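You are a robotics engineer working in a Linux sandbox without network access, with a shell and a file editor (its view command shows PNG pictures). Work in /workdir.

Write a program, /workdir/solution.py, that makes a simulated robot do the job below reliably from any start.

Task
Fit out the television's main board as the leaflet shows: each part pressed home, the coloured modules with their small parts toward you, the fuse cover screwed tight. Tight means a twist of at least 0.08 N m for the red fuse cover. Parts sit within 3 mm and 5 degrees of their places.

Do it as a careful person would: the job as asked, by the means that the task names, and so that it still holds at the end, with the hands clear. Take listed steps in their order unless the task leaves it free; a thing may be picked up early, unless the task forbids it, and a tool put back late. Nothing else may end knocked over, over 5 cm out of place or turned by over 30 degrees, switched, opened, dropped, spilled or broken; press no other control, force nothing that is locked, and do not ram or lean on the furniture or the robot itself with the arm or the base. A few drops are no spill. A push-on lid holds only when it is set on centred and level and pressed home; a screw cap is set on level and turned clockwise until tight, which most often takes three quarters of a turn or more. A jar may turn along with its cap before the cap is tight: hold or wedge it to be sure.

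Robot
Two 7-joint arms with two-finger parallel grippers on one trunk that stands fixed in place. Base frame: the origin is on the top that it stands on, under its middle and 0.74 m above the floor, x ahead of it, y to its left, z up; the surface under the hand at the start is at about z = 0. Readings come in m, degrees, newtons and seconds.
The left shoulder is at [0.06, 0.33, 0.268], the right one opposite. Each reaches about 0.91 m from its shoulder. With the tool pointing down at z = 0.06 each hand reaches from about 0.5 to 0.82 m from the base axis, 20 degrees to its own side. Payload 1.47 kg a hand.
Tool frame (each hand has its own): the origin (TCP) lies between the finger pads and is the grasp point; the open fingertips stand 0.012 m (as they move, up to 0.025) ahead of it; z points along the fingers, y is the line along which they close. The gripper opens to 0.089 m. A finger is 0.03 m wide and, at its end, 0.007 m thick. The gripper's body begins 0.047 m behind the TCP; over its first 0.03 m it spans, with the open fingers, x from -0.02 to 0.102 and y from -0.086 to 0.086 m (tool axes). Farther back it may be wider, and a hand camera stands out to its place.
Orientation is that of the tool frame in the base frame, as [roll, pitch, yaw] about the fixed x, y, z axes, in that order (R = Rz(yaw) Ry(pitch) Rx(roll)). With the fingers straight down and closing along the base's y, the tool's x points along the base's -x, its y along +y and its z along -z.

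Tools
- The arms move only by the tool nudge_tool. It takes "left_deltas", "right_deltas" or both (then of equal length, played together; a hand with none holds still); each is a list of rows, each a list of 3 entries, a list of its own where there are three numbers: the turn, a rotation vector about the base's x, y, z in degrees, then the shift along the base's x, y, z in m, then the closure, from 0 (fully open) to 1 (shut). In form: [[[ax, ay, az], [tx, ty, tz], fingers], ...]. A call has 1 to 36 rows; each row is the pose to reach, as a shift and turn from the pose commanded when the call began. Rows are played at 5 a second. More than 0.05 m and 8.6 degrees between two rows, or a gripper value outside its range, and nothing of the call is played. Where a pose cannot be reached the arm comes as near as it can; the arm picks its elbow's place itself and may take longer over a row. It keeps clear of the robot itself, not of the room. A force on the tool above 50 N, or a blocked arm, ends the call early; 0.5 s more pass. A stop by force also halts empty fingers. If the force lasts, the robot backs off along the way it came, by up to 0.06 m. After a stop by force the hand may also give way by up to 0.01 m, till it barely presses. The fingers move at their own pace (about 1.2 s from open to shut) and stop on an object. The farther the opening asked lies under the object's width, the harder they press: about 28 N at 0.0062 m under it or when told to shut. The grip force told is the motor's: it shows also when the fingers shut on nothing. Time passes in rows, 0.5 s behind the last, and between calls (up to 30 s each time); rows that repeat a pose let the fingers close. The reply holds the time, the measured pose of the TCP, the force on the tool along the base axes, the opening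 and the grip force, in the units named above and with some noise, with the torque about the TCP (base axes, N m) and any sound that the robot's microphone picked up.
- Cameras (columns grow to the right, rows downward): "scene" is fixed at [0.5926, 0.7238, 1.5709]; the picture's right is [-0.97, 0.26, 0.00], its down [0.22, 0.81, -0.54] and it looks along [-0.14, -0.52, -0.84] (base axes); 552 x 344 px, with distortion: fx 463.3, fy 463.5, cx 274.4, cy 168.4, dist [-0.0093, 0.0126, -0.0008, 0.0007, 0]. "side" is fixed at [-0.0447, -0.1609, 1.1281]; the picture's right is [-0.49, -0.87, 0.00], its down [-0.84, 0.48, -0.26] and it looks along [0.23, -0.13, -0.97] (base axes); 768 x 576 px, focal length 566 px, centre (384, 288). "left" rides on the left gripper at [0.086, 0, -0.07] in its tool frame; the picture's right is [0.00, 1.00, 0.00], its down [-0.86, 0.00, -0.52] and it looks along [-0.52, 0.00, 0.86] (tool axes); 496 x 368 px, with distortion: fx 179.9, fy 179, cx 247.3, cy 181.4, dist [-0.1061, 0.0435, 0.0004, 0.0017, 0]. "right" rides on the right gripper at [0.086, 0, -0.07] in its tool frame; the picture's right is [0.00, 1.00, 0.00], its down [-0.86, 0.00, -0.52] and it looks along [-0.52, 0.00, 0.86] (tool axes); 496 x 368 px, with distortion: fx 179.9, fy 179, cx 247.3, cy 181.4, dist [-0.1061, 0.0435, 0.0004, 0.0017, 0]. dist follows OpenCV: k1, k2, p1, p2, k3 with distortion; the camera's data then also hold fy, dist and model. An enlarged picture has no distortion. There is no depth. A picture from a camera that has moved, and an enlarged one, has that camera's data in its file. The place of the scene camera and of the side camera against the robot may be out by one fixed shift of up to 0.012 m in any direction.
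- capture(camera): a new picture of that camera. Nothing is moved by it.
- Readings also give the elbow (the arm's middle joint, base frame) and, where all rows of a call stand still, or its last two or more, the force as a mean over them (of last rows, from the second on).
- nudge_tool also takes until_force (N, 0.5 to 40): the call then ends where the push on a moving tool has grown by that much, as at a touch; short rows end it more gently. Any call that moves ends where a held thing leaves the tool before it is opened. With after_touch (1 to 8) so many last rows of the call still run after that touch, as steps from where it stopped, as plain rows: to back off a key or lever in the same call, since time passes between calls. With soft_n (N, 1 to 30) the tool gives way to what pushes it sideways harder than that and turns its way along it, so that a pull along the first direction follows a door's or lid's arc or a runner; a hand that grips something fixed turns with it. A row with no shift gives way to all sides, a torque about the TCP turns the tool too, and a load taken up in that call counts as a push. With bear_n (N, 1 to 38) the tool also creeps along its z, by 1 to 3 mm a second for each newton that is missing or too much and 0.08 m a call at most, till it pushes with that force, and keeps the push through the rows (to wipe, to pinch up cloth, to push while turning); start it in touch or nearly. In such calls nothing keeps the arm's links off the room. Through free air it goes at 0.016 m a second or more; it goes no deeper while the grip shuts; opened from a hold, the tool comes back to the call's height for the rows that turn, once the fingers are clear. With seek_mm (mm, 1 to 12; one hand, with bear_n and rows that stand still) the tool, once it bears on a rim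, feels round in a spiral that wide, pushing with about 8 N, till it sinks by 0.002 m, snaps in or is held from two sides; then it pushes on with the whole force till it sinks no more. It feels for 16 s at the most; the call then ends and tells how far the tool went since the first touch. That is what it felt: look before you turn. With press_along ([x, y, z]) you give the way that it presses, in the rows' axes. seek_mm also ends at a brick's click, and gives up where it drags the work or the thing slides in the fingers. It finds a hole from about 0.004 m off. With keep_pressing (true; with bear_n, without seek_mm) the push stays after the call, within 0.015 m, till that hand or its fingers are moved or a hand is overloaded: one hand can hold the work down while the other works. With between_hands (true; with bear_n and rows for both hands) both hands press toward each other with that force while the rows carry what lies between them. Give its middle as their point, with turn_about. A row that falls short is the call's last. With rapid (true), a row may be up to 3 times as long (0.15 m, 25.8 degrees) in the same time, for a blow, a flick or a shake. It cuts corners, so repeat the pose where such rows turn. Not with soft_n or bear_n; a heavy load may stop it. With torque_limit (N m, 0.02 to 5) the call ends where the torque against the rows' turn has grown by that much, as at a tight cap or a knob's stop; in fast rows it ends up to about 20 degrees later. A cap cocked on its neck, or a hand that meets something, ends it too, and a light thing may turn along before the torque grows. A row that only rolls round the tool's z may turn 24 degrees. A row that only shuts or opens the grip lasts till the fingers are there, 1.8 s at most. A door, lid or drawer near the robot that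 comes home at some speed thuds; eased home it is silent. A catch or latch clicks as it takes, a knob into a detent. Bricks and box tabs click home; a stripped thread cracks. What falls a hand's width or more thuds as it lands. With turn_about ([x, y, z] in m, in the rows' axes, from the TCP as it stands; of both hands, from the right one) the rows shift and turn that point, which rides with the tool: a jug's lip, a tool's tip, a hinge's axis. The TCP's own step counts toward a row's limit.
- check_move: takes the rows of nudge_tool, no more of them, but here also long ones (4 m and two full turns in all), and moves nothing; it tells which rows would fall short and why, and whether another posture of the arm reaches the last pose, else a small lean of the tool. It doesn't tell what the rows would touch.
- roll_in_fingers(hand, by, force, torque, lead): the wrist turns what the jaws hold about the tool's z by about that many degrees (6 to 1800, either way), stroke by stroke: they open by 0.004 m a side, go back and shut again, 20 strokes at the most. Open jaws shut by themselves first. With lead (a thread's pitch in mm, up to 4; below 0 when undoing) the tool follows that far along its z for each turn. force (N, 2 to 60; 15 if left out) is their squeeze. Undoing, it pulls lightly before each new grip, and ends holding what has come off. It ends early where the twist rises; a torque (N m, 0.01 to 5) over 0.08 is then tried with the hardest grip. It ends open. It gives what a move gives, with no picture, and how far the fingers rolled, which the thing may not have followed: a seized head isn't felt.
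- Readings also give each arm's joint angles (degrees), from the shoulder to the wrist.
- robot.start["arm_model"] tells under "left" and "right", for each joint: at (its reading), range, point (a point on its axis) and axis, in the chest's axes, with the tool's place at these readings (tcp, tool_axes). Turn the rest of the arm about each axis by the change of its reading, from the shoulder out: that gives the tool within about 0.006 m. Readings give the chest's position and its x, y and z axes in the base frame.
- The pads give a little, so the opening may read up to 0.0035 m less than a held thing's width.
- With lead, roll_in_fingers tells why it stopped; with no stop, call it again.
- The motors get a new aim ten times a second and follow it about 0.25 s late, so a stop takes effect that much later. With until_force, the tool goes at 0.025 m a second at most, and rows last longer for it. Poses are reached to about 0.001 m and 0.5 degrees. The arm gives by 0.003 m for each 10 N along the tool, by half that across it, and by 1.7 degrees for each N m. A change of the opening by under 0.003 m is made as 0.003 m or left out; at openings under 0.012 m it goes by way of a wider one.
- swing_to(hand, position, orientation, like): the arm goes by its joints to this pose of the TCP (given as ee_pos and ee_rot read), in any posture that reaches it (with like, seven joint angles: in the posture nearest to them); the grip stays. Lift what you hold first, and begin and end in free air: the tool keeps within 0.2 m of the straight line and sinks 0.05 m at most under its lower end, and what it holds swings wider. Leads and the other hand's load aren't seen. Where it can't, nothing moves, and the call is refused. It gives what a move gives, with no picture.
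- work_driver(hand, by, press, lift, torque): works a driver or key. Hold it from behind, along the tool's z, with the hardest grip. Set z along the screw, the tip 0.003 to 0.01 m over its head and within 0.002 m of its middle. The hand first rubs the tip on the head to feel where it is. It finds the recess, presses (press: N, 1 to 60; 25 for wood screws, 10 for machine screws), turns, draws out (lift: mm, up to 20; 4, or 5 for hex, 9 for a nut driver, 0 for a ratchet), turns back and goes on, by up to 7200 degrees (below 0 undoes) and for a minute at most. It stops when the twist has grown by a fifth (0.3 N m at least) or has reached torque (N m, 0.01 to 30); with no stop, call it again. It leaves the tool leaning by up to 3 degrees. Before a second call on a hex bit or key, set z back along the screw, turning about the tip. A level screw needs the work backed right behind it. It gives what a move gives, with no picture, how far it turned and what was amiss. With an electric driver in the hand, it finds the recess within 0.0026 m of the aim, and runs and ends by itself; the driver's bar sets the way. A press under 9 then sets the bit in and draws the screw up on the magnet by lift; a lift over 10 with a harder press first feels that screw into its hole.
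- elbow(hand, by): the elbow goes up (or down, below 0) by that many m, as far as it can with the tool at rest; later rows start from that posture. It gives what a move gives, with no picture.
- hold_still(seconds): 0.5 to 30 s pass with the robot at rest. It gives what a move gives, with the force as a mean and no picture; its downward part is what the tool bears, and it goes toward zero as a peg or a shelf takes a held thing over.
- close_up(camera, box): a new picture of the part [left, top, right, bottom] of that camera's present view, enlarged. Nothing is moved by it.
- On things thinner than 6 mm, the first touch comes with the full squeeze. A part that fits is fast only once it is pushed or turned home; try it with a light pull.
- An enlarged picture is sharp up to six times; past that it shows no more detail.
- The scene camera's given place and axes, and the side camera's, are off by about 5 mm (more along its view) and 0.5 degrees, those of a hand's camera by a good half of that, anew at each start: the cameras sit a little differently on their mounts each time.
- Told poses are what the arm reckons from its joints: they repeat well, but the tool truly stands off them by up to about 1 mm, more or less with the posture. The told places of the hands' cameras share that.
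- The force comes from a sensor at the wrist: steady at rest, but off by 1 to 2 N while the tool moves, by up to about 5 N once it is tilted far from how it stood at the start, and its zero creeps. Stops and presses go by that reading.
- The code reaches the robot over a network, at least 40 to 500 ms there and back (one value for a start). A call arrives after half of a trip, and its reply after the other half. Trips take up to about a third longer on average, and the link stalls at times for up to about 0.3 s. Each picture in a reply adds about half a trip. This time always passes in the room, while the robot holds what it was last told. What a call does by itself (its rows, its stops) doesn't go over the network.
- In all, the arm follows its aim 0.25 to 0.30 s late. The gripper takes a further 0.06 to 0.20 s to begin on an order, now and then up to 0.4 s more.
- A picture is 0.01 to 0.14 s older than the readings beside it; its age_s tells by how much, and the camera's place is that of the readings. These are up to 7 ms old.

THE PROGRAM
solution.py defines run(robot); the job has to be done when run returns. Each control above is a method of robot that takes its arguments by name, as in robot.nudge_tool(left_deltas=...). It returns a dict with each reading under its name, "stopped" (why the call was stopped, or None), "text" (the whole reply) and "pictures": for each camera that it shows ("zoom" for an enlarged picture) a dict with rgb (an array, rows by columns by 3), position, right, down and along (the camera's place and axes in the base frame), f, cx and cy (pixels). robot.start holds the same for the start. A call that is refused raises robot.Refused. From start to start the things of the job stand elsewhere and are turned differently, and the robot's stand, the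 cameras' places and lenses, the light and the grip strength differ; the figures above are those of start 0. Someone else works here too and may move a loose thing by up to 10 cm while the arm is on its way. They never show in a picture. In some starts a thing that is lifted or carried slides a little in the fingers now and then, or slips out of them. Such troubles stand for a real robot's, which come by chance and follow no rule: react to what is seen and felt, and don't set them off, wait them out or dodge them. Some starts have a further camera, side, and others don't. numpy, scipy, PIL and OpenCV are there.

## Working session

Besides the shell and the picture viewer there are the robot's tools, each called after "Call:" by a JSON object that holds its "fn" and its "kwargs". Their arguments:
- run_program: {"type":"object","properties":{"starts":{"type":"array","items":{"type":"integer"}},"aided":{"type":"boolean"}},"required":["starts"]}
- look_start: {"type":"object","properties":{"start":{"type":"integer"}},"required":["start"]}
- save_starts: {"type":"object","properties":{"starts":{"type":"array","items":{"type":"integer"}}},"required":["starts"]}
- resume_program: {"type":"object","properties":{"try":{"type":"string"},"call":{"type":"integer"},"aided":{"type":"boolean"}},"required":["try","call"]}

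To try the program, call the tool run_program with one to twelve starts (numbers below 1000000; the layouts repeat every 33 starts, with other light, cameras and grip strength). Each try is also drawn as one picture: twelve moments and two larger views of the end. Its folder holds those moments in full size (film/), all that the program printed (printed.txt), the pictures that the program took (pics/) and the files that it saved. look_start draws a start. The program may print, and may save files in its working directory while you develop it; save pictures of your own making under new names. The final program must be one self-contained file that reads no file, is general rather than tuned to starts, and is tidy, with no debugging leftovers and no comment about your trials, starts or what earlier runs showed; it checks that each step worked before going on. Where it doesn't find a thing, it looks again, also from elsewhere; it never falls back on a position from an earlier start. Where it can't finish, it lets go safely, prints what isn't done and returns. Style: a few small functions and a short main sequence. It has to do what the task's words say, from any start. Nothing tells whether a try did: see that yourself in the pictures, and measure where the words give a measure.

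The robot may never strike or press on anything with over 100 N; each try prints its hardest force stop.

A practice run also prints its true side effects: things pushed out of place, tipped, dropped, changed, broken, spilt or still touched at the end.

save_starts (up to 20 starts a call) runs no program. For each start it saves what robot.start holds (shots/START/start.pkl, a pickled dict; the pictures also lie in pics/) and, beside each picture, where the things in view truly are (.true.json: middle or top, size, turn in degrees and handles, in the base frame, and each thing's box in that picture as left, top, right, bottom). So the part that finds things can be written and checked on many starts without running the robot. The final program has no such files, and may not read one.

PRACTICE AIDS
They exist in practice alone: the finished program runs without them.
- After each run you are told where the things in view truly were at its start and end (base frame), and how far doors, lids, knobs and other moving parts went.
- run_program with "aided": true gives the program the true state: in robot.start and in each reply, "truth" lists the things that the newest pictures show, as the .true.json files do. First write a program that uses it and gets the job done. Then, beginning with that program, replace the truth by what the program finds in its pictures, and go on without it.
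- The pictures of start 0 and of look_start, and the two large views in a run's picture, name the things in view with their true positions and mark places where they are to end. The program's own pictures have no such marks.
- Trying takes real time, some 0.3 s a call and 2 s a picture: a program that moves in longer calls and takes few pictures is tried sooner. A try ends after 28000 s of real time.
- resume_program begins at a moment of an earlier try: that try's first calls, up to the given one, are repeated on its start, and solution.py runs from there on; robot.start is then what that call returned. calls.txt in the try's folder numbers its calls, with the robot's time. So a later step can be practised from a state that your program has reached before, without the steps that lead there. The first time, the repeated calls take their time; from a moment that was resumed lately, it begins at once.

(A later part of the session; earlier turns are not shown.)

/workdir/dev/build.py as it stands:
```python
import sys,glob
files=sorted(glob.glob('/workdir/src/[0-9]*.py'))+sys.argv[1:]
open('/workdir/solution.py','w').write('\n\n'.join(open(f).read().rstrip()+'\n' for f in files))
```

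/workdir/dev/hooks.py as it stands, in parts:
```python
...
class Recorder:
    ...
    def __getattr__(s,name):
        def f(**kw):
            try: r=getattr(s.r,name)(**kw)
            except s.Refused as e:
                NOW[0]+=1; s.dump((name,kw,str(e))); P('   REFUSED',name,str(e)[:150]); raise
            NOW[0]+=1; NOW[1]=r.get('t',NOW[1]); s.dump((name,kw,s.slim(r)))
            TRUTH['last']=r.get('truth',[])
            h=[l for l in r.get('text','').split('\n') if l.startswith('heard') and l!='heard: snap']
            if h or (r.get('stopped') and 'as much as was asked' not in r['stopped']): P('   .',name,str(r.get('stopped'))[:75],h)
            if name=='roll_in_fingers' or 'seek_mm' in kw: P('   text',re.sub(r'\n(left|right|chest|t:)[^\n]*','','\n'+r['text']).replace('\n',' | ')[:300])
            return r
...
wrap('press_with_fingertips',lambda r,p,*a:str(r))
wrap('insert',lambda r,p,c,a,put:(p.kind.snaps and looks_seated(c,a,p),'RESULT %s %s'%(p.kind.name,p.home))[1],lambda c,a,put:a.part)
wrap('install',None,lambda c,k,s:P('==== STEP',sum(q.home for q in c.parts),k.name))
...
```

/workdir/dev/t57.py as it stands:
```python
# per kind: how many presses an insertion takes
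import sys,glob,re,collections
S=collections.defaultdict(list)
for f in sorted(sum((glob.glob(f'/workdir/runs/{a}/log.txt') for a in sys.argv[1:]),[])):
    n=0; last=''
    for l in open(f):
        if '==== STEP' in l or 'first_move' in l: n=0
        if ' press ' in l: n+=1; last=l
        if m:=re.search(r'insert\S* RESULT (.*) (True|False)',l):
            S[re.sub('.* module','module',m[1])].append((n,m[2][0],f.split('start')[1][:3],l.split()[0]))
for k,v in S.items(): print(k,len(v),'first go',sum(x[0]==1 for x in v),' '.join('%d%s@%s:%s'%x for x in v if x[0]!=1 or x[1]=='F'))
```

View /workdir/dev/m.png

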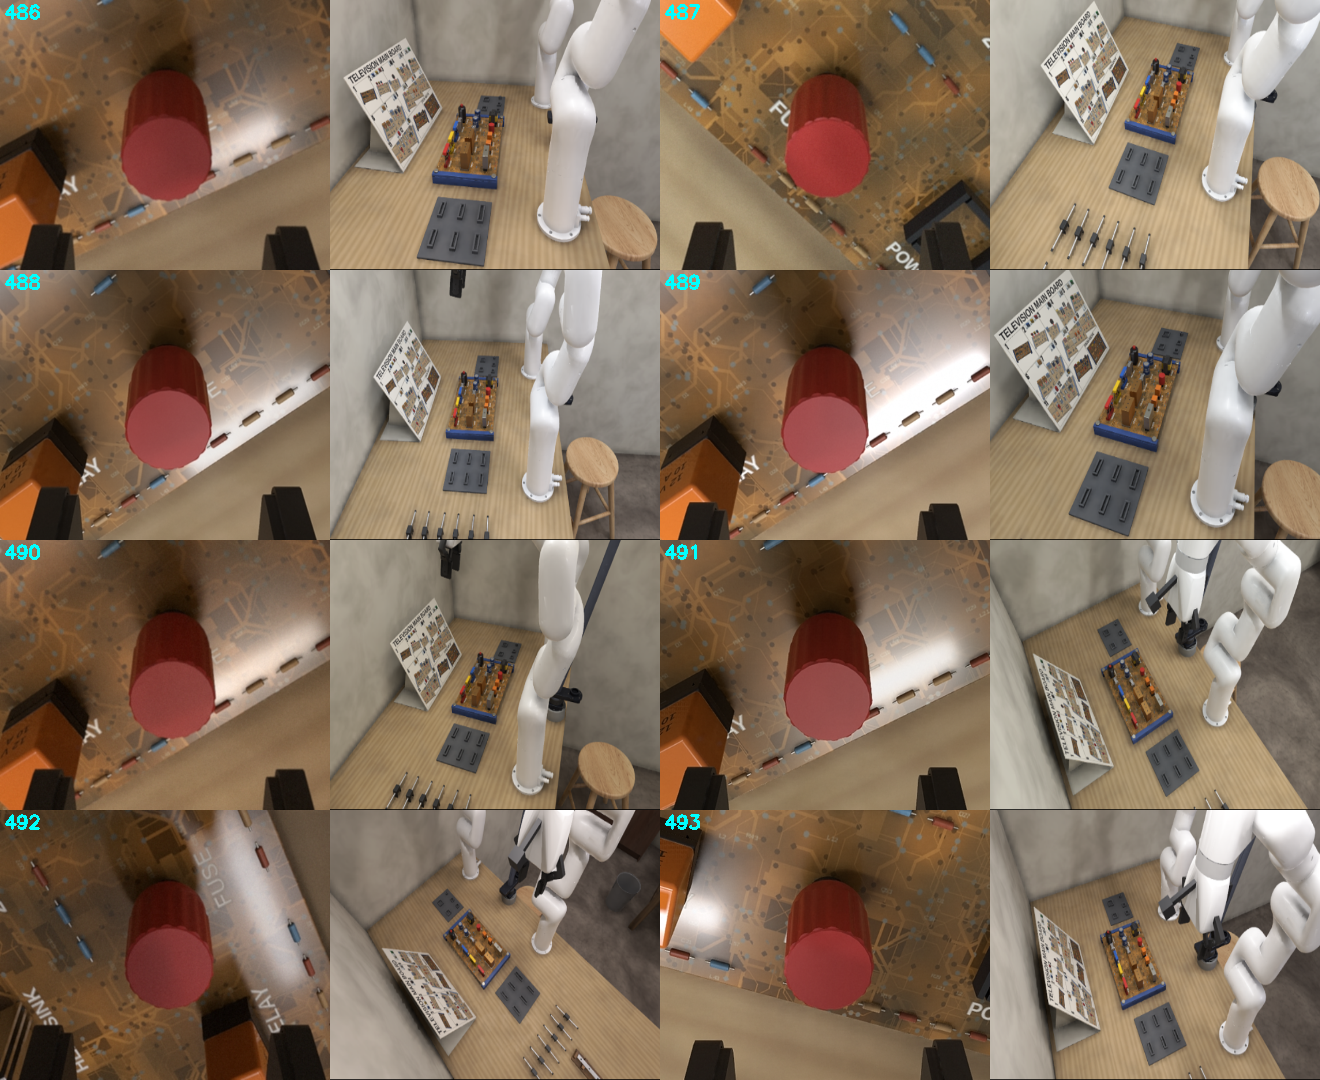

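```bash
cd /workdir && cat > /tmp/c.py <<'E'
import sys
calls=[l.split() for l in open(sys.argv[1]+'/calls.txt')]
t=[0]+[float(c[1]) for c in calls]
out=[];prev=None
line=''
for i,c in enumerate(calls):
    d=t[i+1]-t[i]; k=c[3][0]
    if k=='n': tok='%.1f'%d
    else: tok=k.upper()
    if k=='s' and prev=='n': out.append(line); line='[%d] '%(i+1)
    line+=tok+(' ' if k=='n' or True else '')
    prev=k
out.append(line)
for l in out:
    if sum(x[0].isdigit() for x in l.split())>=7: print(l.replace('S S','SS').replace('S S','SS'))
E
python3 /tmp/c.py runs/035_start493; grep -h -B3 -A3 -i "force on\|above 50\|N on the" runs/033_*/log.txt | cut -c1-220 | head -40
```

```text
SSSS C SS C SS C S C SSS 0.9 C SS 0.9 C SS 0.9 C SS 0.9 C SSS 0.9 C S 0.9 C S 0.9 C S 0.9 C SSSS 0.9 C SSS 0.9 C SSS 0.9 C SSS 0.9 C SSS 0.9 C SSS 0.9 C SS 0.9 C SS 0.8 C SS 0.9 C SSSSSS 1.7 C SSSS 0.9 C SSS 0.9 C S 0.8 C SSS 0.9 C SS 0.9 C SS 0.8 C SSS 0.9 C S 0.8 C SSS 0.9 C SSS 1.7 C SSSS 0.9 C SS 0.9 C SS 0.9 C SS 0.9 C SSS 0.9 C SSSSS 0.9 C SS 1.6 C S 0.9 C SSS 0.8 C S 0.9 C SSS 0.9 C S 0.9 C SSS 0.9 C S 0.8 C SS 0.8 C SSS 0.9 C SS 0.8 C SSS 0.9 C SSSSS 1.7 C SSSS 0.9 C S 0.9 C SSSS 0.9 C SSSSSS 0.8 C S 0.9 C SS 0.9 C SSSS 0.9 C S 0.9 C SS 0.9 C S 0.9 C SS 0.9 C SSSS 0.9 C SS 0.9 C SSS 0.9 C 1.9 4.4 C 1.8 1.4 3.5 
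[298] SSSSSSS C 3.5 C C 1.7 1.1 1.7 1.3 1.2 1.3 1.3 1.3 1.3 1.2 1.3 1.3 1.3 1.2 1.3 1.3 1.3 1.3 
[327] S 1.8 C SSSS 0.9 C S 0.9 C 2.1 4.4 C 1.7 1.6 3.4 
[345] SSSSSSS C 3.6 C C 1.8 1.1 1.5 1.3 1.3 1.3 1.3 1.2 1.3 1.3 1.3 1.3 1.3 1.2 1.3 
[371] SSSS 0.9 C SSS 0.9 C SS 0.9 C 2.2 4.4 C 1.8 1.5 3.5 
[392] SSSS C 3.5 C C 1.7 1.1 1.7 1.3 1.3 1.2 1.3 1.3 1.3 1.3 1.2 1.3 1.3 1.3 1.2 1.3 1.3 1.3 1.2 1.7 1.3 
[421] SS 1.9 C SSSS 1.9 C SSS 0.9 C 1.7 4.1 C 2.5 2.0 2.6 3.7 1.5 
[444] SSS 2.0 C SSSS 1.7 C SSSS 0.8 C SSSS 1.7 C SSSS 0.9 C SSS 0.9 C 1.7 4.1 C 2.3 2.1 3.8 
[484] SSSSSSSSSSSS C 2.0 3.6 2.2 1.3 1.3 1.3 1.6 
[504] S 1.5 C SSS 0.9 C SSSSSSS 0.9 C 1.7 4.2 C 2.2 2.0 3.8 
[527] SSSSS C 2.0 3.6 2.0 1.3 1.3 1.3 1.9 
[562] SSSSSSSSS C 3.5 C C 1.6 1.1 1.6 1.3 1.3 1.3 1.3 1.3 1.2 1.3 1.3 1.3 1.2 1.3 1.5 
[605] S 1.7 C SS 0.9 C SSS 0.9 C S 0.9 C SS 0.9 C S 0.9 C 1.9 4.7 C 1.6 1.5 4.9 
[633] SSSSSSSSSSSSSSS C 2.2 3.6 1.6 1.3 1.3 1.3 1.7 
[656] SSS 1.7 C SSS 0.9 C SS 0.9 C 1.9 4.5 C 2.0 1.5 3.7 
[676] SSSSSS C 2.2 3.6 2.0 1.3 1.3 1.2 1.9 
[690] SSSSSSS 1.7 C SS 0.9 C SS 0.9 C 2.3 4.2 C 2.2 1.5 3.8 
[713] SSSSSSSSS C 3.0 C C 1.8 1.1 1.8 1.3 1.2 1.3 1.3 1.3 1.3 1.3 1.3 1.2 1.3 1.3 1.3 1.3 1.2 1.3 1.3 1.3 1.5 1.5 
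[748] SSSSS 1.7 C SSS 0.9 C S 0.9 C 1.7 4.6 C 1.8 1.5 3.7 
[773] SS 2.1 C S 0.9 C SS 0.9 C S 0.8 C SSS 0.8 C SSSS 0.9 C 1.9 4.5 C 1.8 1.5 3.7 
[811] SSSSS 2.9 C SS 0.9 C SSS 0.9 C SSS 0.8 C SSS 0.9 C SSSS 0.8 C 1.9 4.2 C 2.3 1.5 3.8 
[849] SSSS C 2.2 3.6 2.2 1.2 1.3 1.3 1.9 
[861] S 1.4 C SSS 0.8 C SS 0.9 C 1.9 4.1 C 2.3 1.5 3.7 
[879] SSSSSSSSSS C 3.1 C C 1.9 1.8 3.5 1.2 1.3 1.3 1.3 1.3 1.3 1.3 1.2 1.3 1.3 1.3 1.3 1.3 1.4 
[910] SSS 0.8 C SS 0.9 C SS 0.8 C 2.0 4.3 C 1.8 1.5 3.5 
[929] SSSSSS C 3.5 C C 1.7 1.1 1.6 1.3 1.2 1.3 1.3 1.3 1.3 1.2 1.3 1.3 1.3 1.3 1.3 1.2 
[955] SS 1.9 C SS 0.8 C SS 0.9 C 2.0 4.3 C 1.9 1.5 3.5 
[973] SSSS C 3.4 C C 1.6 1.1 1.7 1.3 1.3 1.3 1.2 1.3 1.3 1.3 1.3 1.3 1.2 1.3 1.3 
[996] SS 1.8 C SS 0.9 C SS 0.9 C 1.8 4.2 C 2.1 1.5 5.0 
[1014] SSSS C 1.7 C C 1.6 1.1 6.7 1.5 1.3 1.2 1.3 1.3 1.3 1.3 1.4 C SS 1.7 C SS 0.9 C SS 0.9 C 1.9 4.2 C 2.2 1.5 3.8 
[1052] SSSSS C 1.8 C C 1.5 1.1 6.6 1.3 1.3 1.3 1.2 1.3 1.3 1.3 1.3 C SSSS 1.7 C SSS 0.9 C SSS 0.9 C 1.9 4.5 C 2.0 1.5 4.5 
[1095] SSSSSS C 1.6 3.7 1.9 1.3 1.3 1.3 1.7 
[1109] SS 1.7 C SSS 0.9 C S 0.9 C 1.9 4.2 C 2.2 1.5 3.8 
[1127] SSSSSSSS C 3.4 C C 1.6 1.0 2.5 1.3 1.2 1.3 1.3 1.3 1.2 1.3 1.5 
[1150] S 1.7 C SSS 0.9 C SSSSSS 1.7 C 1.6 4.3 C 2.2 2.3 4.2 
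[1172] SSSS C 1.8 3.7 1.9 1.3 1.4 1.2 1.7 
[1184] SSSS 1.7 C SSS 0.9 C S 0.9 C 1.9 4.2 C 2.2 1.5 3.8 
[1204] SSSSSSS C 3.4 C C 1.7 1.1 2.4 1.3 1.3 1.3 1.2 1.3 1.3 1.3 1.3 1.2 1.3 1.3 1.3 1.2 1.5 
[1232] S 1.7 C SS 0.8 C SSSS 1.7 C 1.7 4.6 C 1.7 2.1 3.8 
[1251] SS C 1.6 3.7 2.3 1.2 1.3 1.3 1.7 
[1261] SSSS 0.9 C SSS 0.9 C SSSSS 0.8 C 1.6 4.4 C 2.0 2.0 4.0 
[1285] SSSSSS C 1.8 3.6 2.5 1.3 1.3 1.2 1.9 
[1299] SSSSSSSS 2.1 C SSSS 1.3 C SSSS 1.7 C 1.9 4.2 C 2.2 1.4 3.8 
[1327] SSSSSS C 3.5 C C 1.6 1.1 1.2 1.3 1.2 1.3 1.3 1.3 1.3 1.3 1.3 1.2 1.3 1.5 
[1351] SSS 1.6 C SSS 0.9 C SSS 0.9 C 1.9 4.5 C 1.8 1.5 3.8 
[1372] SSSS C 1.7 3.6 1.8 1.3 1.3 1.3 1.7 
[1384] SSSS 1.7 C SS 0.9 C S 0.9 C 1.8 4.4 C 2.1 1.5 3.7 
[1403] SSSSSSSS C 3.5 C C 1.7 1.1 1.4 1.4 1.2 1.3 1.3 1.3 1.3 1.2 1.3 1.3 1.3 1.2 1.5 
[1430] SS 2.5 C SSSS 0.9 C SSSS 0.9 C 1.8 4.5 C 1.9 1.5 3.7 
[1452] SSSSSSS C 1.6 3.6 2.0 1.2 1.3 1.3 1.9 
[1467] SSSS 1.5 C SSS 0.9 C SSSS 0.9 C 1.9 4.5 C 1.8 1.5 3.7 
[1490] SSSSSS C 1.7 3.6 2.1 1.3 1.3 1.2 1.9 
[1504] SSSSSS 1.6 C SS 0.9 C S 0.9 C 1.8 4.5 C 2.1 1.5 3.8 
[1525] SSSSSSSSSS C 3.5 C C 1.7 1.1 1.6 1.3 1.2 1.3 1.3 1.3 1.3 1.3 1.2 1.3 1.3 1.3 1.3 1.3 1.4 
[1556] SSS 1.7 C SSS 0.9 C S 0.9 C 2.0 4.6 C 1.6 1.5 3.7 
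[1575] SSSSSSS C 3.0 C C 1.7 1.0 1.5 1.3 1.2 1.6 1.3 1.2 1.3 1.3 1.3 1.3 1.3 1.3 1.2 1.3 1.3 1.3 1.4 C SSS 1.9 C SS 0.8 C S 0.9 C 1.8 4.3 C 2.2 1.5 3.8 
[1624] SSSSSSSSSSSSS C 2.5 C C 1.6 1.1 3.1 1.2 1.3 1.3 1.3 1.0 1.5 
[1650] SS 1.7 C SSS 0.9 C S 0.9 C 2.1 2.5 C 2.3 1.4 R R 1.5 1.4 C S 2.5 C SSS 0.8 C SSS 0.9 C 1.6 3.8 C 2.6 2.0 3.8 
[1694] SS 2.0 C S 0.9 C SSSSS 0.9 C SS 0.9 C SS 0.9 C SSS 0.9 C 4.2 
[1735] SSSSSSS C 1.9 3.6 2.0 1.3 1.3 1.3 1.9 
[1750] SSSS 1.5 C SS 0.9 C SSS 0.9 C 1.7 4.0 C 2.3 2.1 3.7 
[1771] SSSS C 2.8 3.6 2.1 1.2 1.3 1.3 1.7 
[1783] SSSS 1.5 C SS 0.9 C S 0.9 C 1.6 4.1 C 2.4 2.0 3.7 
[1802] SSSSSSS C 3.6 C C 1.6 1.1 1.4 1.3 1.3 1.2 1.3 1.3 1.3 1.3 1.2 1.3 1.3 1.3 1.3 1.3 1.3 1.4 
 740  1408 check_hold   sup 0.58 0.64 change [ 0.3 -0.7  0.2 -0.1  0.4  0.3] z[  0   0 100] 
 742  1412 line_up   sup 0.67 socket [ 0.1 -0.1  0.2]
 745  1417 touch_down   by [ 0.  -0.3 -3.7] force [-0.7 -0.7 -0.1] over floor 11.6
 755  1433    . nudge_tool stopped in row 3 (left hand): the force on the tool passed its limit at 50  []
 755  1433 press   SNAP 7.8:4 7.0:6 6.6:9 5.8:13 5.4:18 5.3:23 4.7:25 4.5:31 4.3:34 1.3:-1 xy [-0.7  0.2] left [ 0.6 -1.7 -1.2]
 759  1438 looks_seated   False sup 0.76 misfit [0.4 1.9 0.8] 
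 759  1438 insert(2s) RESULT white module True
--
 295   469 check_hold   sup 0.53 0.53 change [-0.1  0.1 -0.3  0.8 -0.1 -0.1] z[ -2   0 100] 
 297   471 line_up   sup 0.67 socket [-0.3  0.1 -0.2]
 300   476 touch_down   by [ 0.5 -0.8 -4.5] force [ 0.2 -0.5  0.3] over floor 10.4
 314   494    . nudge_tool stopped in row 3 (left hand): the force on the tool passed its limit at 50  []
 314   494 press   SNAP 7.3:3 6.9:4 6.2:6 6.1:10 6.1:13 6.1:13 5.7:15 4.9:18 4.8:20 4.5:23 3.8:25 3.7:27 3.6:30 0.0:0 xy [-0.4  1.5] left [ 0.4 -1.3  0.1]
 318   498 looks_seated   True sup 0.75 misfit [0.3 0.3 1.2] 
 318   498 insert RESULT blue module True
```

```bash
cd /workdir && sed -n 400,422p runs/035_start493/calls.txt; echo ...; sed -n 1680,1740p runs/035_start493/calls.txt | awk '{printf "%s:%s:%s ", $1,$2,substr($4,1,1)}'; cmp solution.py dev/final_034.py && cat > solution.py <<'E'
def run(robot):
    print(robot.start.get("stopped"))
    print(robot.start["text"])
E
```

```text
400 618.5 s nudge_tool
401 619.6 s nudge_tool
402 621.3 s nudge_tool
403 622.6 s nudge_tool
404 623.9 s nudge_tool
405 625.1 s nudge_tool
406 626.4 s nudge_tool
407 627.7 s nudge_tool
408 629.0 s nudge_tool
409 630.3 s nudge_tool
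410 631.5 s nudge_tool
411 632.8 s nudge_tool
412 634.1 s nudge_tool
413 635.4 s nudge_tool
414 636.6 s nudge_tool
415 637.9 s nudge_tool
416 639.2 s nudge_tool
417 640.5 s nudge_tool
418 641.7 s nudge_tool
419 643.4 s nudge_tool
420 644.7 s nudge_tool
421 647.0 s swing_to
422 648.9 s swing_to
...
1680:2771.9:s 1681:2773.8:s 1682:2775.7:s 1683:2776.6:n 1684:2776.8:c 1685:2778.4:n 1686:2782.2:n 1687:2782.4:c 1688:2785.0:n 1689:2787.0:n 1690:2790.8:n 1691:2792.5:s 1692:2794.2:s 1693:2795.6:n 1694:2796.9:s 1695:2798.2:s 1696:2800.2:n 1697:2800.4:c 1698:2805.8:s 1699:2806.7:n 1700:2806.8:c 1701:2809.4:s 1702:2811.5:s 1703:2813.6:s 1704:2815.2:s 1705:2816.7:s 1706:2817.6:n 1707:2817.7:c 1708:2820.3:s 1709:2821.7:s 1710:2822.6:n 1711:2822.7:c 1712:2825.7:s 1713:2827.5:s 1714:2828.4:n 1715:2828.5:c 1716:2830.4:s 1717:2832.0:s 1718:2833.2:s 1719:2834.1:n 1720:2834.3:c 1721:2838.5:n 1722:2841.1:s 1723:2842.6:s 1724:2844.2:s 1725:2845.8:s 1726:2847.2:s 1727:2848.1:n 1728:2848.3:c 1729:2849.3:n 1730:2853.1:n 1731:2853.3:c 1732:2855.9:n 1733:2857.9:n 1734:2861.8:n 1735:2863.5:s 1736:2865.0:s 1737:2866.5:s 1738:2868.0:s 1739:2869.8:s 1740:2871.6:s 
```

Call:
{"fn": "resume_program", "kwargs": {"try": "035_start493", "call": 419, "aided": false}}

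```text
start 493: the program ran to its end; ended at 644 s after 0 calls; force stops 0; side effects: none; picture: runs/036_start493/film.png
truly, at the start (base frame, m): long fuse middle [0.287, -0.525, 0.022], turned -90.0 degrees; copper shield can middle [0.578, 0.119, 0.027], turned -12.0 degrees; copper shield can middle [0.504, -0.078, 0.027], turned -49.0 degrees; red plug-in module middle [0.347, 0.142, 0.032], turned -90.0 degrees; yellow plug-in module middle [0.287, 0.228, 0.032], turned -90.0 degrees; blue plug-in module middle [0.407, 0.228, 0.032], turned -90.0 degrees; green plug-in module middle [0.407, 0.142, 0.032], turned -90.0 degrees; white plug-in module middle [0.347, 0.228, 0.032], turned -90.0 degrees; tuner module middle [0.113, 0.128, 0.009], turned -55.0 degrees; orange relay middle [0.166, -0.375, 0.009], turned 84.0 degrees; orange relay middle [0.293, -0.617, 0.009], turned -176.0 degrees; flyback transformer middle [0.185, -0.45, 0.016], turned -135.0 degrees; power transformer middle [0.442, -0.543, 0.018], turned 91.0 degrees; smoothing capacitor middle [0.186, -0.126, 0.012], turned 61.0 degrees; smoothing capacitor middle [0.4, -0.355, 0.012], turned 77.0 degrees; heat sink middle [0.509, -0.207, 0.009], turned -63.0 degrees
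truly, at the end (base frame, m): long fuse middle [0.287, -0.525, 0.022], turned -90.0 degrees; copper shield can middle [0.578, 0.119, 0.027], turned -12.0 degrees; copper shield can middle [0.504, -0.078, 0.027], turned -49.0 degrees; red plug-in module middle [0.432, -0.015, 0.054], turned -90.0 degrees; yellow plug-in module middle [0.432, -0.082, 0.054], turned -90.0 degrees; blue plug-in module middle [0.432, -0.149, 0.054], turned -90.0 degrees; green plug-in module middle [0.407, 0.142, 0.032], turned -90.0 degrees; white plug-in module middle [0.347, 0.228, 0.032], turned -90.0 degrees; tuner module middle [0.113, 0.128, 0.009], turned -55.0 degrees; orange relay middle [0.166, -0.375, 0.009], turned 84.0 degrees; orange relay middle [0.293, -0.617, 0.009], turned -176.0 degrees; flyback transformer middle [0.185, -0.45, 0.016], turned -135.0 degrees; power transformer middle [0.442, -0.543, 0.018], turned 91.0 degrees; smoothing capacitor middle [0.186, -0.126, 0.012], turned 61.0 degrees; smoothing capacitor middle [0.4, -0.355, 0.012], turned 77.0 degrees; heat sink middle [0.509, -0.207, 0.009], turned -63.0 degrees
None
t: 643.4
left_ee_pos: [0.4319, -0.0138, 0.0914]
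left_ee_rot: [-179.3, -0.9, -89.8]
left_contact_force: [-0.5, -0.5, 0.0]
left_mean force: [-0.38, -0.55, 0.18]
left_torque: [0.08, -0.08, 0.02]
left_opening: 0.026
left_gripper_force: 0.1
left_joint angles: [45.2, 16.8, -2.6, 120.1, 1.5, 42.1, -48.1]
left_elbow: [0.1571, 0.236, 0.5332]
right_ee_pos: [0.3304, -0.3294, 0.6181]
right_ee_rot: [179.9, -10.2, 0.3]
right_contact_force: [0.2, -0.4, 0.2]
right_mean force: [0.18, -0.31, 0.3]
right_torque: [0.06, 0.04, 0.01]
right_opening: 0.026
right_gripper_force: 0.3
right_joint angles: [0.0, -20.1, 0.1, 68.2, 0.0, 121.7, -0.2]
right_elbow: [0.0089, -0.33, 0.561]
left joints allow a turn about the tool's z of: [170.0, -260.0]
chest position: [-0.0001, -0.0, 0.268]
chest axes: [[1.0, 0.0, 0.0], [0.0, 1.0, 0.0], [0.0, 0.0, 1.0]]
```

Call:
{"fn": "resume_program", "kwargs": {"try": "035_start493", "call": 1692, "aided": false}}

```text
start 493: the program ran to its end; ended at 2804 s after 0 calls; force stops 2, the hardest at 52 N; side effects: mb mains is still touched; picture: runs/037_start493/film.png
truly, at the start (base frame, m): long fuse middle [0.287, -0.525, 0.022], turned -90.0 degrees; copper shield can middle [0.578, 0.119, 0.027], turned -12.0 degrees; copper shield can middle [0.504, -0.078, 0.027], turned -49.0 degrees; red plug-in module middle [0.347, 0.142, 0.032], turned -90.0 degrees; yellow plug-in module middle [0.287, 0.228, 0.032], turned -90.0 degrees; blue plug-in module middle [0.407, 0.228, 0.032], turned -90.0 degrees; green plug-in module middle [0.407, 0.142, 0.032], turned -90.0 degrees; white plug-in module middle [0.347, 0.228, 0.032], turned -90.0 degrees; tuner module middle [0.113, 0.128, 0.009], turned -55.0 degrees; orange relay middle [0.166, -0.375, 0.009], turned 84.0 degrees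; orange relay middle [0.293, -0.617, 0.009], turned -176.0 degrees; flyback transformer middle [0.185, -0.45, 0.016], turned -135.0 degrees; power transformer middle [0.442, -0.543, 0.018], turned 91.0 degrees; smoothing capacitor middle [0.186, -0.126, 0.012], turned 61.0 degrees; smoothing capacitor middle [0.4, -0.355, 0.012], turned 77.0 degrees; heat sink middle [0.509, -0.207, 0.009], turned -63.0 degrees
truly, at the end (base frame, m): copper shield can middle [0.365, -0.018, 0.055], turned 90.0 degrees; copper shield can middle [0.365, -0.095, 0.055], turned -90.0 degrees; red plug-in module middle [0.432, -0.015, 0.054], turned -90.0 degrees; yellow plug-in module middle [0.432, -0.082, 0.054], turned -90.0 degrees; blue plug-in module middle [0.432, -0.149, 0.054], turned -90.0 degrees; green plug-in module middle [0.365, -0.018, 0.054], turned -90.0 degrees; white plug-in module middle [0.365, -0.095, 0.054], turned -90.0 degrees; tuner module middle [0.294, -0.02, 0.056], turned 90.0 degrees; orange relay middle [0.294, -0.085, 0.047], turned -89.0 degrees; orange relay middle [0.294, -0.132, 0.047], turned 90.0 degrees; flyback transformer middle [0.126, -0.454, 0.016], turned 92.0 degrees; power transformer middle [0.439, -0.586, 0.101], turned 26.0 degrees; smoothing capacitor middle [0.365, -0.27, 0.049], turned 180.0 degrees; smoothing capacitor middle [0.572, -0.347, 0.013], turned 13.0 degrees; heat sink middle [0.509, -0.207, 0.009], turned -63.0 degrees; heat sink middle [0.575, -0.638, 0.009], turned 135.0 degrees
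None
t: 2803.8
left_ee_pos: [0.33, 0.3299, 0.6185]
left_ee_rot: [-180.0, -9.9, -0.2]
left_contact_force: [-0.6, 0.3, 0.3]
left_torque: [-0.04, -0.09, 0.03]
left_opening: 0.0888
left_gripper_force: 0.0
left_joint angles: [0.7, -19.8, -0.3, 67.7, -0.2, 122.2, 0.0]
left_elbow: [0.0099, 0.3312, 0.5621]
right_ee_pos: [0.451, -0.5817, 0.1153]
right_ee_rot: [136.6, -5.1, -59.2]
right_contact_force: [0.1, 0.5, -1.8]
right_torque: [-0.01, -0.06, 0.02]
right_opening: 0.0439
right_gripper_force: 27.2
right_joint angles: [-4.1, 27.4, -14.7, 105.5, -28.5, 77.2, 56.3]
right_elbow: [0.239, -0.3559, 0.5052]
chest position: [-0.0001, -0.0, 0.268]
chest axes: [[1.0, 0.0, 0.0], [0.0, 1.0, 0.0], [0.0, 0.0, 1.0]]
stops so far: 2, the hardest at 52 N
```

```bash
cd /workdir && cp dev/final_034.py solution.py && md5sum solution.py && for f in runs/02[5-9]_*/log.txt runs/03*/log.txt; do grep -A1 -H "passed its limit" $f | cut -c1-230 | sed 's/stopped in row//; s/the force on the tool passed its limit//' ; done; python3 - <<'E'
calls=[l.split() for l in open('/workdir/runs/035_start493/calls.txt')]
t=[0]+[float(c[1]) for c in calls]
for a,b in ((430,450),(760,780),(800,816)):
    print(' '.join('%d%s%.1f'%(i+1,calls[i][3][0],t[i+1]-t[i]) for i in range(a,b)))
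E
```

```text
507d1905c322119893168ff5c94bcf42  solution.py
runs/026_start412/log.txt:1539  2372    . nudge_tool  1 (right hand):  at 50 []
runs/026_start412/log.txt-1539  2372 take   sup 0.56 refined [ 0.8  0.6  1.4 -0.  -1.2 -0. ] opening 4.8
runs/027_start434/log.txt: 774  1481    . nudge_tool  3 (left hand):  at 50  []
runs/027_start434/log.txt- 774  1481 press   SNAP 7.0:5 6.6:7 5.9:11 5.9:15 5.8:19 4.8:22 4.8:27 3.9:28 3.8:33 0.3:2 xy [0. 1.] left [0.2 0.3 1.6]
runs/029_start449/log.txt: 827  1267    . nudge_tool  3 (left hand):  at 50  []
runs/029_start449/log.txt- 827  1267 press   SNAP 7.2:4 6.3:6 6.0:12 5.0:14 4.4:17 4.2:21 0.4:1 xy [-0.1  0. ] left [ 0.1 -1.   0.6]
runs/031_start456/log.txt: 818  1384    . nudge_tool  2 (left hand):  at 50  []
runs/031_start456/log.txt- 818  1384 press   SNAP 7.5:3 6.9:6 6.4:8 5.8:12 4.9:14 4.9:16 3.9:19 3.8:24 3.8:26 3.7:30 3.6:34 0.7:1 xy [-0.4  0.2] left [-1.3 -0.6  0.7]
runs/031_start460/log.txt: 407   619    . nudge_tool  2 (left hand):  at 50  []
runs/031_start460/log.txt- 407   619 press   SNAP 8.4:2 7.5:5 7.0:7 6.6:10 6.5:12 5.4:13 4.9:16 4.6:19 4.5:20 4.5:23 4.5:27 4.4:30 0.7:1 xy [-0.8  0.3] left [ 0.4 -1.   0.7]
--
runs/031_start460/log.txt: 804  1250    . nudge_tool  3 (left hand):  at 50  []
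runs/031_start460/log.txt- 804  1250 press   SNAP 7.3:2 6.8:6 6.1:9 6.0:10 6.0:15 5.6:17 4.4:19 4.4:22 4.3:25 1.4:0 xy [-0.3  1.2] left [ 0.  -0.8  0.5]
runs/032_start465/log.txt: 914  1522    . nudge_tool  3 (left hand):  at 50  []
runs/032_start465/log.txt- 914  1522 press   SNAP 8.2:3 7.2:5 6.7:7 6.4:9 6.0:11 5.9:15 5.9:17 5.8:19 5.8:21 5.7:23 5.6:26 4.5:27 4.5:30 4.4:33 0.8:1 xy [-0.8  1.6] left [ 0.3 -1.7  0.6]
--
runs/032_start465/log.txt:1048  1787    . swing_to stopped (right hand):  at 55 N (the r []
runs/032_start465/log.txt:1048  1787 SETBACK the right arm didn't arrive: stopped (right hand):  at 55 N (the readings are from after the stop); the commanded pose is now the measured one
runs/032_start465/log.txt-1048  1787 FORGET capacitor [ 370. -845.   13.] carry
--
runs/032_start465/log.txt:1189  2097    . swing_to stopped (right hand):  at 50 N (the r []
runs/032_start465/log.txt:1189  2097 SETBACK the right arm didn't arrive: stopped (right hand):  at 50 N (the readings are from after the stop); the commanded pose is now the measured one
runs/032_start465/log.txt-1189  2097 FORGET capacitor [ 370. -845.   12.] carry
--
runs/032_start465/log.txt:1216  2151    . swing_to stopped (right hand):  at 50 N (the r []
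runs/032_start465/log.txt:1216  2151 SETBACK the right arm didn't arrive: stopped (right hand):  at 50 N (the readings are from after the stop); the commanded pose is now the measured one
runs/032_start465/log.txt-1216  2151 FORGET capacitor [ 370. -845.   12.] carry
--
runs/032_start465/log.txt:1243  2209    . swing_to stopped (right hand):  at 56 N (the r []
runs/032_start465/log.txt:1243  2209 SETBACK the right arm didn't arrive: stopped (right hand):  at 56 N (the readings are from after the stop); the commanded pose is now the measured one
runs/032_start465/log.txt-1243  2209 FORGET capacitor [ 370. -845.   13.] carry
runs/033_start473/log.txt: 755  1433    . nudge_tool  3 (left hand):  at 50  []
runs/033_start473/log.txt- 755  1433 press   SNAP 7.8:4 7.0:6 6.6:9 5.8:13 5.4:18 5.3:23 4.7:25 4.5:31 4.3:34 1.3:-1 xy [-0.7  0.2] left [ 0.6 -1.7 -1.2]
runs/033_start474/log.txt: 314   494    . nudge_tool  3 (left hand):  at 50  []
runs/033_start474/log.txt- 314   494 press   SNAP 7.3:3 6.9:4 6.2:6 6.1:10 6.1:13 6.1:13 5.7:15 4.9:18 4.8:20 4.5:23 3.8:25 3.7:27 3.6:30 0.0:0 xy [-0.4  1.5] left [ 0.4 -1.3  0.1]
431s6.2 432s1.9 433s1.9 434n0.9 435c0.1 436n1.7 437n4.1 438c0.1 439n2.5 440n2.0 441n2.6 442n3.7 443n1.5 444s1.7 445s1.8 446s1.8 447n2.0 448c0.2 449s3.3 450s2.0
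761n0.9 762c0.1 763n1.7 764n4.6 765c0.2 766n1.8 767n1.5 768n3.7 769s1.3 770s1.2 771s1.5 772n1.5 773s1.7 774s1.7 775n2.1 776c0.1 777s4.0 778n0.9 779c0.1 780s1.8
801n1.8 802n1.5 803n3.7 804s2.0 805s1.8 806s1.8 807s1.4 808s1.5 809s1.8 810n1.5 811s1.6 812s1.5 813s1.5 814s1.5 815s2.4 816n2.9
```

```bash
cd /workdir && sed -i "s/str(r.get('stopped'))\[:75\]/str(r.get('stopped'))[:110]/; s/(p.kind.snaps and looks_seated(c,a,p),'RESULT/(0,'RESULT/" dev/hooks.py && python3 dev/build.py dev/hooks.py && cat dev/sum.sh
```

```text
#!/bin/bash
for d in runs/$1_*; do echo "== ${d: -3} $(grep 'tighten' $d/log.txt | tail -1 | awk '{print $NF}') $(grep END $d/log.txt | awk '{print $2,$5}')"; grep -E 'SETBACK|RESULT.*False|fingertips|NONE|REFUSED|Traceback|   \. ' $d/log.txt | grep -v 'fuse cover False\|roll_in\|left the tool' | sed 's/  */ /g' | cut -c1-130 | head -${2:-12}; done; python3 dev/t57.py "$1*" | grep -v cover; python3 dev/t61.py "$1*"
```

Call:
{"fn": "run_program", "kwargs": {"starts": [493,494,495,496], "aided": false}}

```text
start 493: the program ran to its end; ended at 2921 s after 1750 calls; force stops 0; side effects: none; picture: runs/038_start493/film.png
truly, at the start (base frame, m): long fuse middle [0.287, -0.525, 0.022], turned -90.0 degrees; copper shield can middle [0.578, 0.119, 0.027], turned -12.0 degrees; copper shield can middle [0.504, -0.078, 0.027], turned -49.0 degrees; red plug-in module middle [0.347, 0.142, 0.032], turned -90.0 degrees; yellow plug-in module middle [0.287, 0.228, 0.032], turned -90.0 degrees; blue plug-in module middle [0.407, 0.228, 0.032], turned -90.0 degrees; green plug-in module middle [0.407, 0.142, 0.032], turned -90.0 degrees; white plug-in module middle [0.347, 0.228, 0.032], turned -90.0 degrees; tuner module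 middle [0.113, 0.128, 0.009], turned -55.0 degrees; orange relay middle [0.166, -0.375, 0.009], turned 84.0 degrees; orange relay middle [0.293, -0.617, 0.009], turned -176.0 degrees; flyback transformer middle [0.185, -0.45, 0.016], turned -135.0 degrees; power transformer middle [0.442, -0.543, 0.018], turned 91.0 degrees; smoothing capacitor middle [0.186, -0.126, 0.012], turned 61.0 degrees; smoothing capacitor middle [0.4, -0.355, 0.012], turned 77.0 degrees; heat sink middle [0.509, -0.207, 0.009], turned -63.0 degrees
truly, at the end (base frame, m): long fuse middle [0.294, -0.185, 0.046], turned -33.0 degrees; copper shield can middle [0.365, -0.018, 0.055], turned 90.0 degrees; copper shield can middle [0.365, -0.095, 0.055], turned -90.0 degrees; red plug-in module middle [0.432, -0.015, 0.054], turned -90.0 degrees; yellow plug-in module middle [0.432, -0.082, 0.054], turned -90.0 degrees; blue plug-in module middle [0.432, -0.149, 0.054], turned -90.0 degrees; green plug-in module middle [0.365, -0.018, 0.054], turned -90.0 degrees; white plug-in module middle [0.365, -0.095, 0.054], turned -90.0 degrees; tuner module middle [0.294, -0.02, 0.053], turned 90.0 degrees; orange relay middle [0.294, -0.085, 0.047], turned -90.0 degrees; orange relay middle [0.294, -0.132, 0.047], turned 90.0 degrees; flyback transformer middle [0.432, -0.268, 0.059], turned 90.0 degrees; power transformer middle [0.294, -0.258, 0.052], turned 90.0 degrees; smoothing capacitor middle [0.365, -0.27, 0.049], turned 178.0 degrees; smoothing capacitor middle [0.365, -0.218, 0.049], turned -33.0 degrees; heat sink middle [0.432, -0.21, 0.045], turned -90.0 degrees

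start 494: the program ran to its end; ended at 3120 s after 1807 calls; force stops 1, the hardest at 50 N; side effects: none; picture: runs/038_start494/film.png
truly, at the start (base frame, m): long fuse middle [0.287, -0.475, 0.022], turned -90.0 degrees; copper shield can middle [0.154, 0.25, 0.027], turned 63.0 degrees; copper shield can middle [0.507, 0.009, 0.027], turned 11.0 degrees; red plug-in module middle [0.347, 0.192, 0.032], turned -90.0 degrees; yellow plug-in module middle [0.287, 0.278, 0.032], turned -90.0 degrees; blue plug-in module middle [0.407, 0.278, 0.032], turned -90.0 degrees; green plug-in module middle [0.407, 0.192, 0.032], turned -90.0 degrees; white plug-in module middle [0.347, 0.278, 0.032], turned -90.0 degrees; tuner module middle [0.153, 0.05, 0.009], turned -59.0 degrees; orange relay middle [0.202, -0.547, 0.009], turned -55.0 degrees; orange relay middle [0.169, -0.324, 0.009], turned 36.0 degrees; flyback transformer middle [0.168, -0.124, 0.016], turned 115.0 degrees; power transformer middle [0.44, -0.574, 0.018], turned -32.0 degrees; smoothing capacitor middle [0.54, -0.058, 0.012], turned 105.0 degrees; smoothing capacitor middle [0.163, -0.261, 0.012], turned 156.0 degrees; heat sink middle [0.465, -0.42, 0.009], turned -95.0 degrees
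truly, at the end (base frame, m): long fuse middle [0.294, -0.135, 0.046], turned -30.0 degrees; copper shield can middle [0.365, 0.032, 0.055], turned 90.0 degrees; copper shield can middle [0.365, -0.045, 0.055], turned -90.0 degrees; red plug-in module middle [0.432, 0.035, 0.054], turned -89.0 degrees; yellow plug-in module middle [0.432, -0.032, 0.054], turned -90.0 degrees; blue plug-in module middle [0.432, -0.099, 0.054], turned -90.0 degrees; green plug-in module middle [0.365, 0.032, 0.054], turned -90.0 degrees; white plug-in module middle [0.365, -0.045, 0.054], turned -90.0 degrees; tuner module middle [0.294, 0.03, 0.053], turned 90.0 degrees; orange relay middle [0.293, -0.082, 0.047], turned 90.0 degrees; orange relay middle [0.294, -0.035, 0.047], turned -90.0 degrees; flyback transformer middle [0.432, -0.218, 0.06], turned -90.0 degrees; power transformer middle [0.294, -0.208, 0.052], turned -90.0 degrees; smoothing capacitor middle [0.365, -0.168, 0.049], turned -120.0 degrees; smoothing capacitor middle [0.365, -0.22, 0.049], turned 1.0 degrees; heat sink middle [0.432, -0.16, 0.045], turned 90.0 degrees

start 495: the program ran to its end; ended at 3227 s after 1603 calls; force stops 0; side effects: none; picture: runs/038_start495/film.png
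truly, at the start (base frame, m): long fuse middle [0.237, -0.675, 0.022], turned -90.0 degrees; copper shield can middle [0.037, -0.096, 0.027], turned 6.0 degrees; copper shield can middle [0.466, -0.112, 0.027], turned -21.0 degrees; red plug-in module middle [0.297, -0.008, 0.032], turned -90.0 degrees; yellow plug-in module middle [0.237, 0.078, 0.032], turned -90.0 degrees; blue plug-in module middle [0.357, 0.078, 0.032], turned -90.0 degrees; green plug-in module middle [0.357, -0.008, 0.032], turned -90.0 degrees; white plug-in module middle [0.297, 0.078, 0.032], turned -90.0 degrees; tuner module middle [0.44, 0.119, 0.009], turned 94.0 degrees; orange relay middle [0.556, -0.543, 0.009], turned 178.0 degrees; flyback transformer middle [0.528, -0.655, 0.016], turned -70.0 degrees; power transformer middle [0.116, -0.67, 0.018], turned -19.0 degrees; smoothing capacitor middle [0.325, -0.511, 0.012], turned -81.0 degrees; smoothing capacitor middle [0.464, -0.471, 0.012], turned 134.0 degrees; heat sink middle [0.456, -0.244, 0.009], turned 50.0 degrees; heat sink middle [0.455, -0.362, 0.009], turned 158.0 degrees
truly, at the end (base frame, m): copper shield can middle [0.315, -0.168, 0.055], turned 90.0 degrees; copper shield can middle [0.315, -0.245, 0.055], turned -90.0 degrees; red plug-in module middle [0.382, -0.165, 0.054], turned -90.0 degrees; yellow plug-in module middle [0.382, -0.232, 0.054], turned -90.0 degrees; blue plug-in module middle [0.382, -0.299, 0.054], turned -90.0 degrees; green plug-in module middle [0.315, -0.168, 0.054], turned -90.0 degrees; white plug-in module middle [0.315, -0.245, 0.054], turned -91.0 degrees; tuner module middle [0.244, -0.17, 0.053], turned 90.0 degrees; orange relay middle [0.244, -0.235, 0.047], turned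 90.0 degrees; orange relay middle [0.244, -0.282, 0.047], turned 90.0 degrees; flyback transformer middle [0.382, -0.418, 0.059], turned 90.0 degrees; power transformer middle [0.244, -0.408, 0.052], turned -90.0 degrees; smoothing capacitor middle [0.315, -0.368, 0.049], turned 0.0 degrees; smoothing capacitor middle [0.315, -0.42, 0.049], turned 64.0 degrees; heat sink middle [0.315, -0.312, 0.045], turned 90.0 degrees; heat sink middle [0.382, -0.36, 0.045], turned 90.0 degrees

start 496: the program ran to its end; ended at 2904 s after 1724 calls; force stops 0; side effects: none; picture: runs/038_start496/film.png
truly, at the start (base frame, m): long fuse middle [0.287, -0.525, 0.022], turned -90.0 degrees; copper shield can middle [0.508, -0.008, 0.027], turned -175.0 degrees; copper shield can middle [0.422, 0.305, 0.027], turned 103.0 degrees; red plug-in module middle [0.347, 0.142, 0.032], turned -90.0 degrees; yellow plug-in module middle [0.287, 0.228, 0.032], turned -90.0 degrees; blue plug-in module middle [0.407, 0.228, 0.032], turned -90.0 degrees; green plug-in module middle [0.407, 0.142, 0.032], turned -90.0 degrees; white plug-in module middle [0.347, 0.228, 0.032], turned -90.0 degrees; tuner module middle [0.521, 0.165, 0.009], turned 40.0 degrees; orange relay middle [0.229, -0.278, 0.009], turned 101.0 degrees; orange relay middle [0.52, -0.463, 0.009], turned -133.0 degrees; flyback transformer middle [0.525, -0.389, 0.016], turned -82.0 degrees; power transformer middle [0.678, -0.438, 0.018], turned 46.0 degrees; smoothing capacitor middle [0.294, -0.601, 0.012], turned -118.0 degrees; smoothing capacitor middle [0.535, -0.222, 0.012], turned 78.0 degrees; heat sink middle [0.207, -0.333, 0.009], turned 10.0 degrees
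truly, at the end (base frame, m): copper shield can middle [0.365, -0.095, 0.055], turned 90.0 degrees; copper shield can middle [0.365, -0.018, 0.055], turned 90.0 degrees; red plug-in module middle [0.432, -0.015, 0.054], turned -90.0 degrees; yellow plug-in module middle [0.432, -0.082, 0.054], turned -90.0 degrees; blue plug-in module middle [0.432, -0.149, 0.054], turned -90.0 degrees; green plug-in module middle [0.365, -0.018, 0.054], turned -90.0 degrees; white plug-in module middle [0.365, -0.095, 0.054], turned -90.0 degrees; tuner module middle [0.294, -0.02, 0.053], turned -90.0 degrees; orange relay middle [0.294, -0.085, 0.047], turned 90.0 degrees; orange relay middle [0.294, -0.132, 0.047], turned 90.0 degrees; flyback transformer middle [0.432, -0.268, 0.059], turned 90.0 degrees; power transformer middle [0.294, -0.258, 0.052], turned 90.0 degrees; smoothing capacitor middle [0.365, -0.27, 0.049], turned 2.0 degrees; smoothing capacitor middle [0.365, -0.218, 0.049], turned -179.0 degrees; heat sink middle [0.365, -0.162, 0.045], turned -90.0 degrees; heat sink middle [0.432, -0.21, 0.045], turned 90.0 degrees
```

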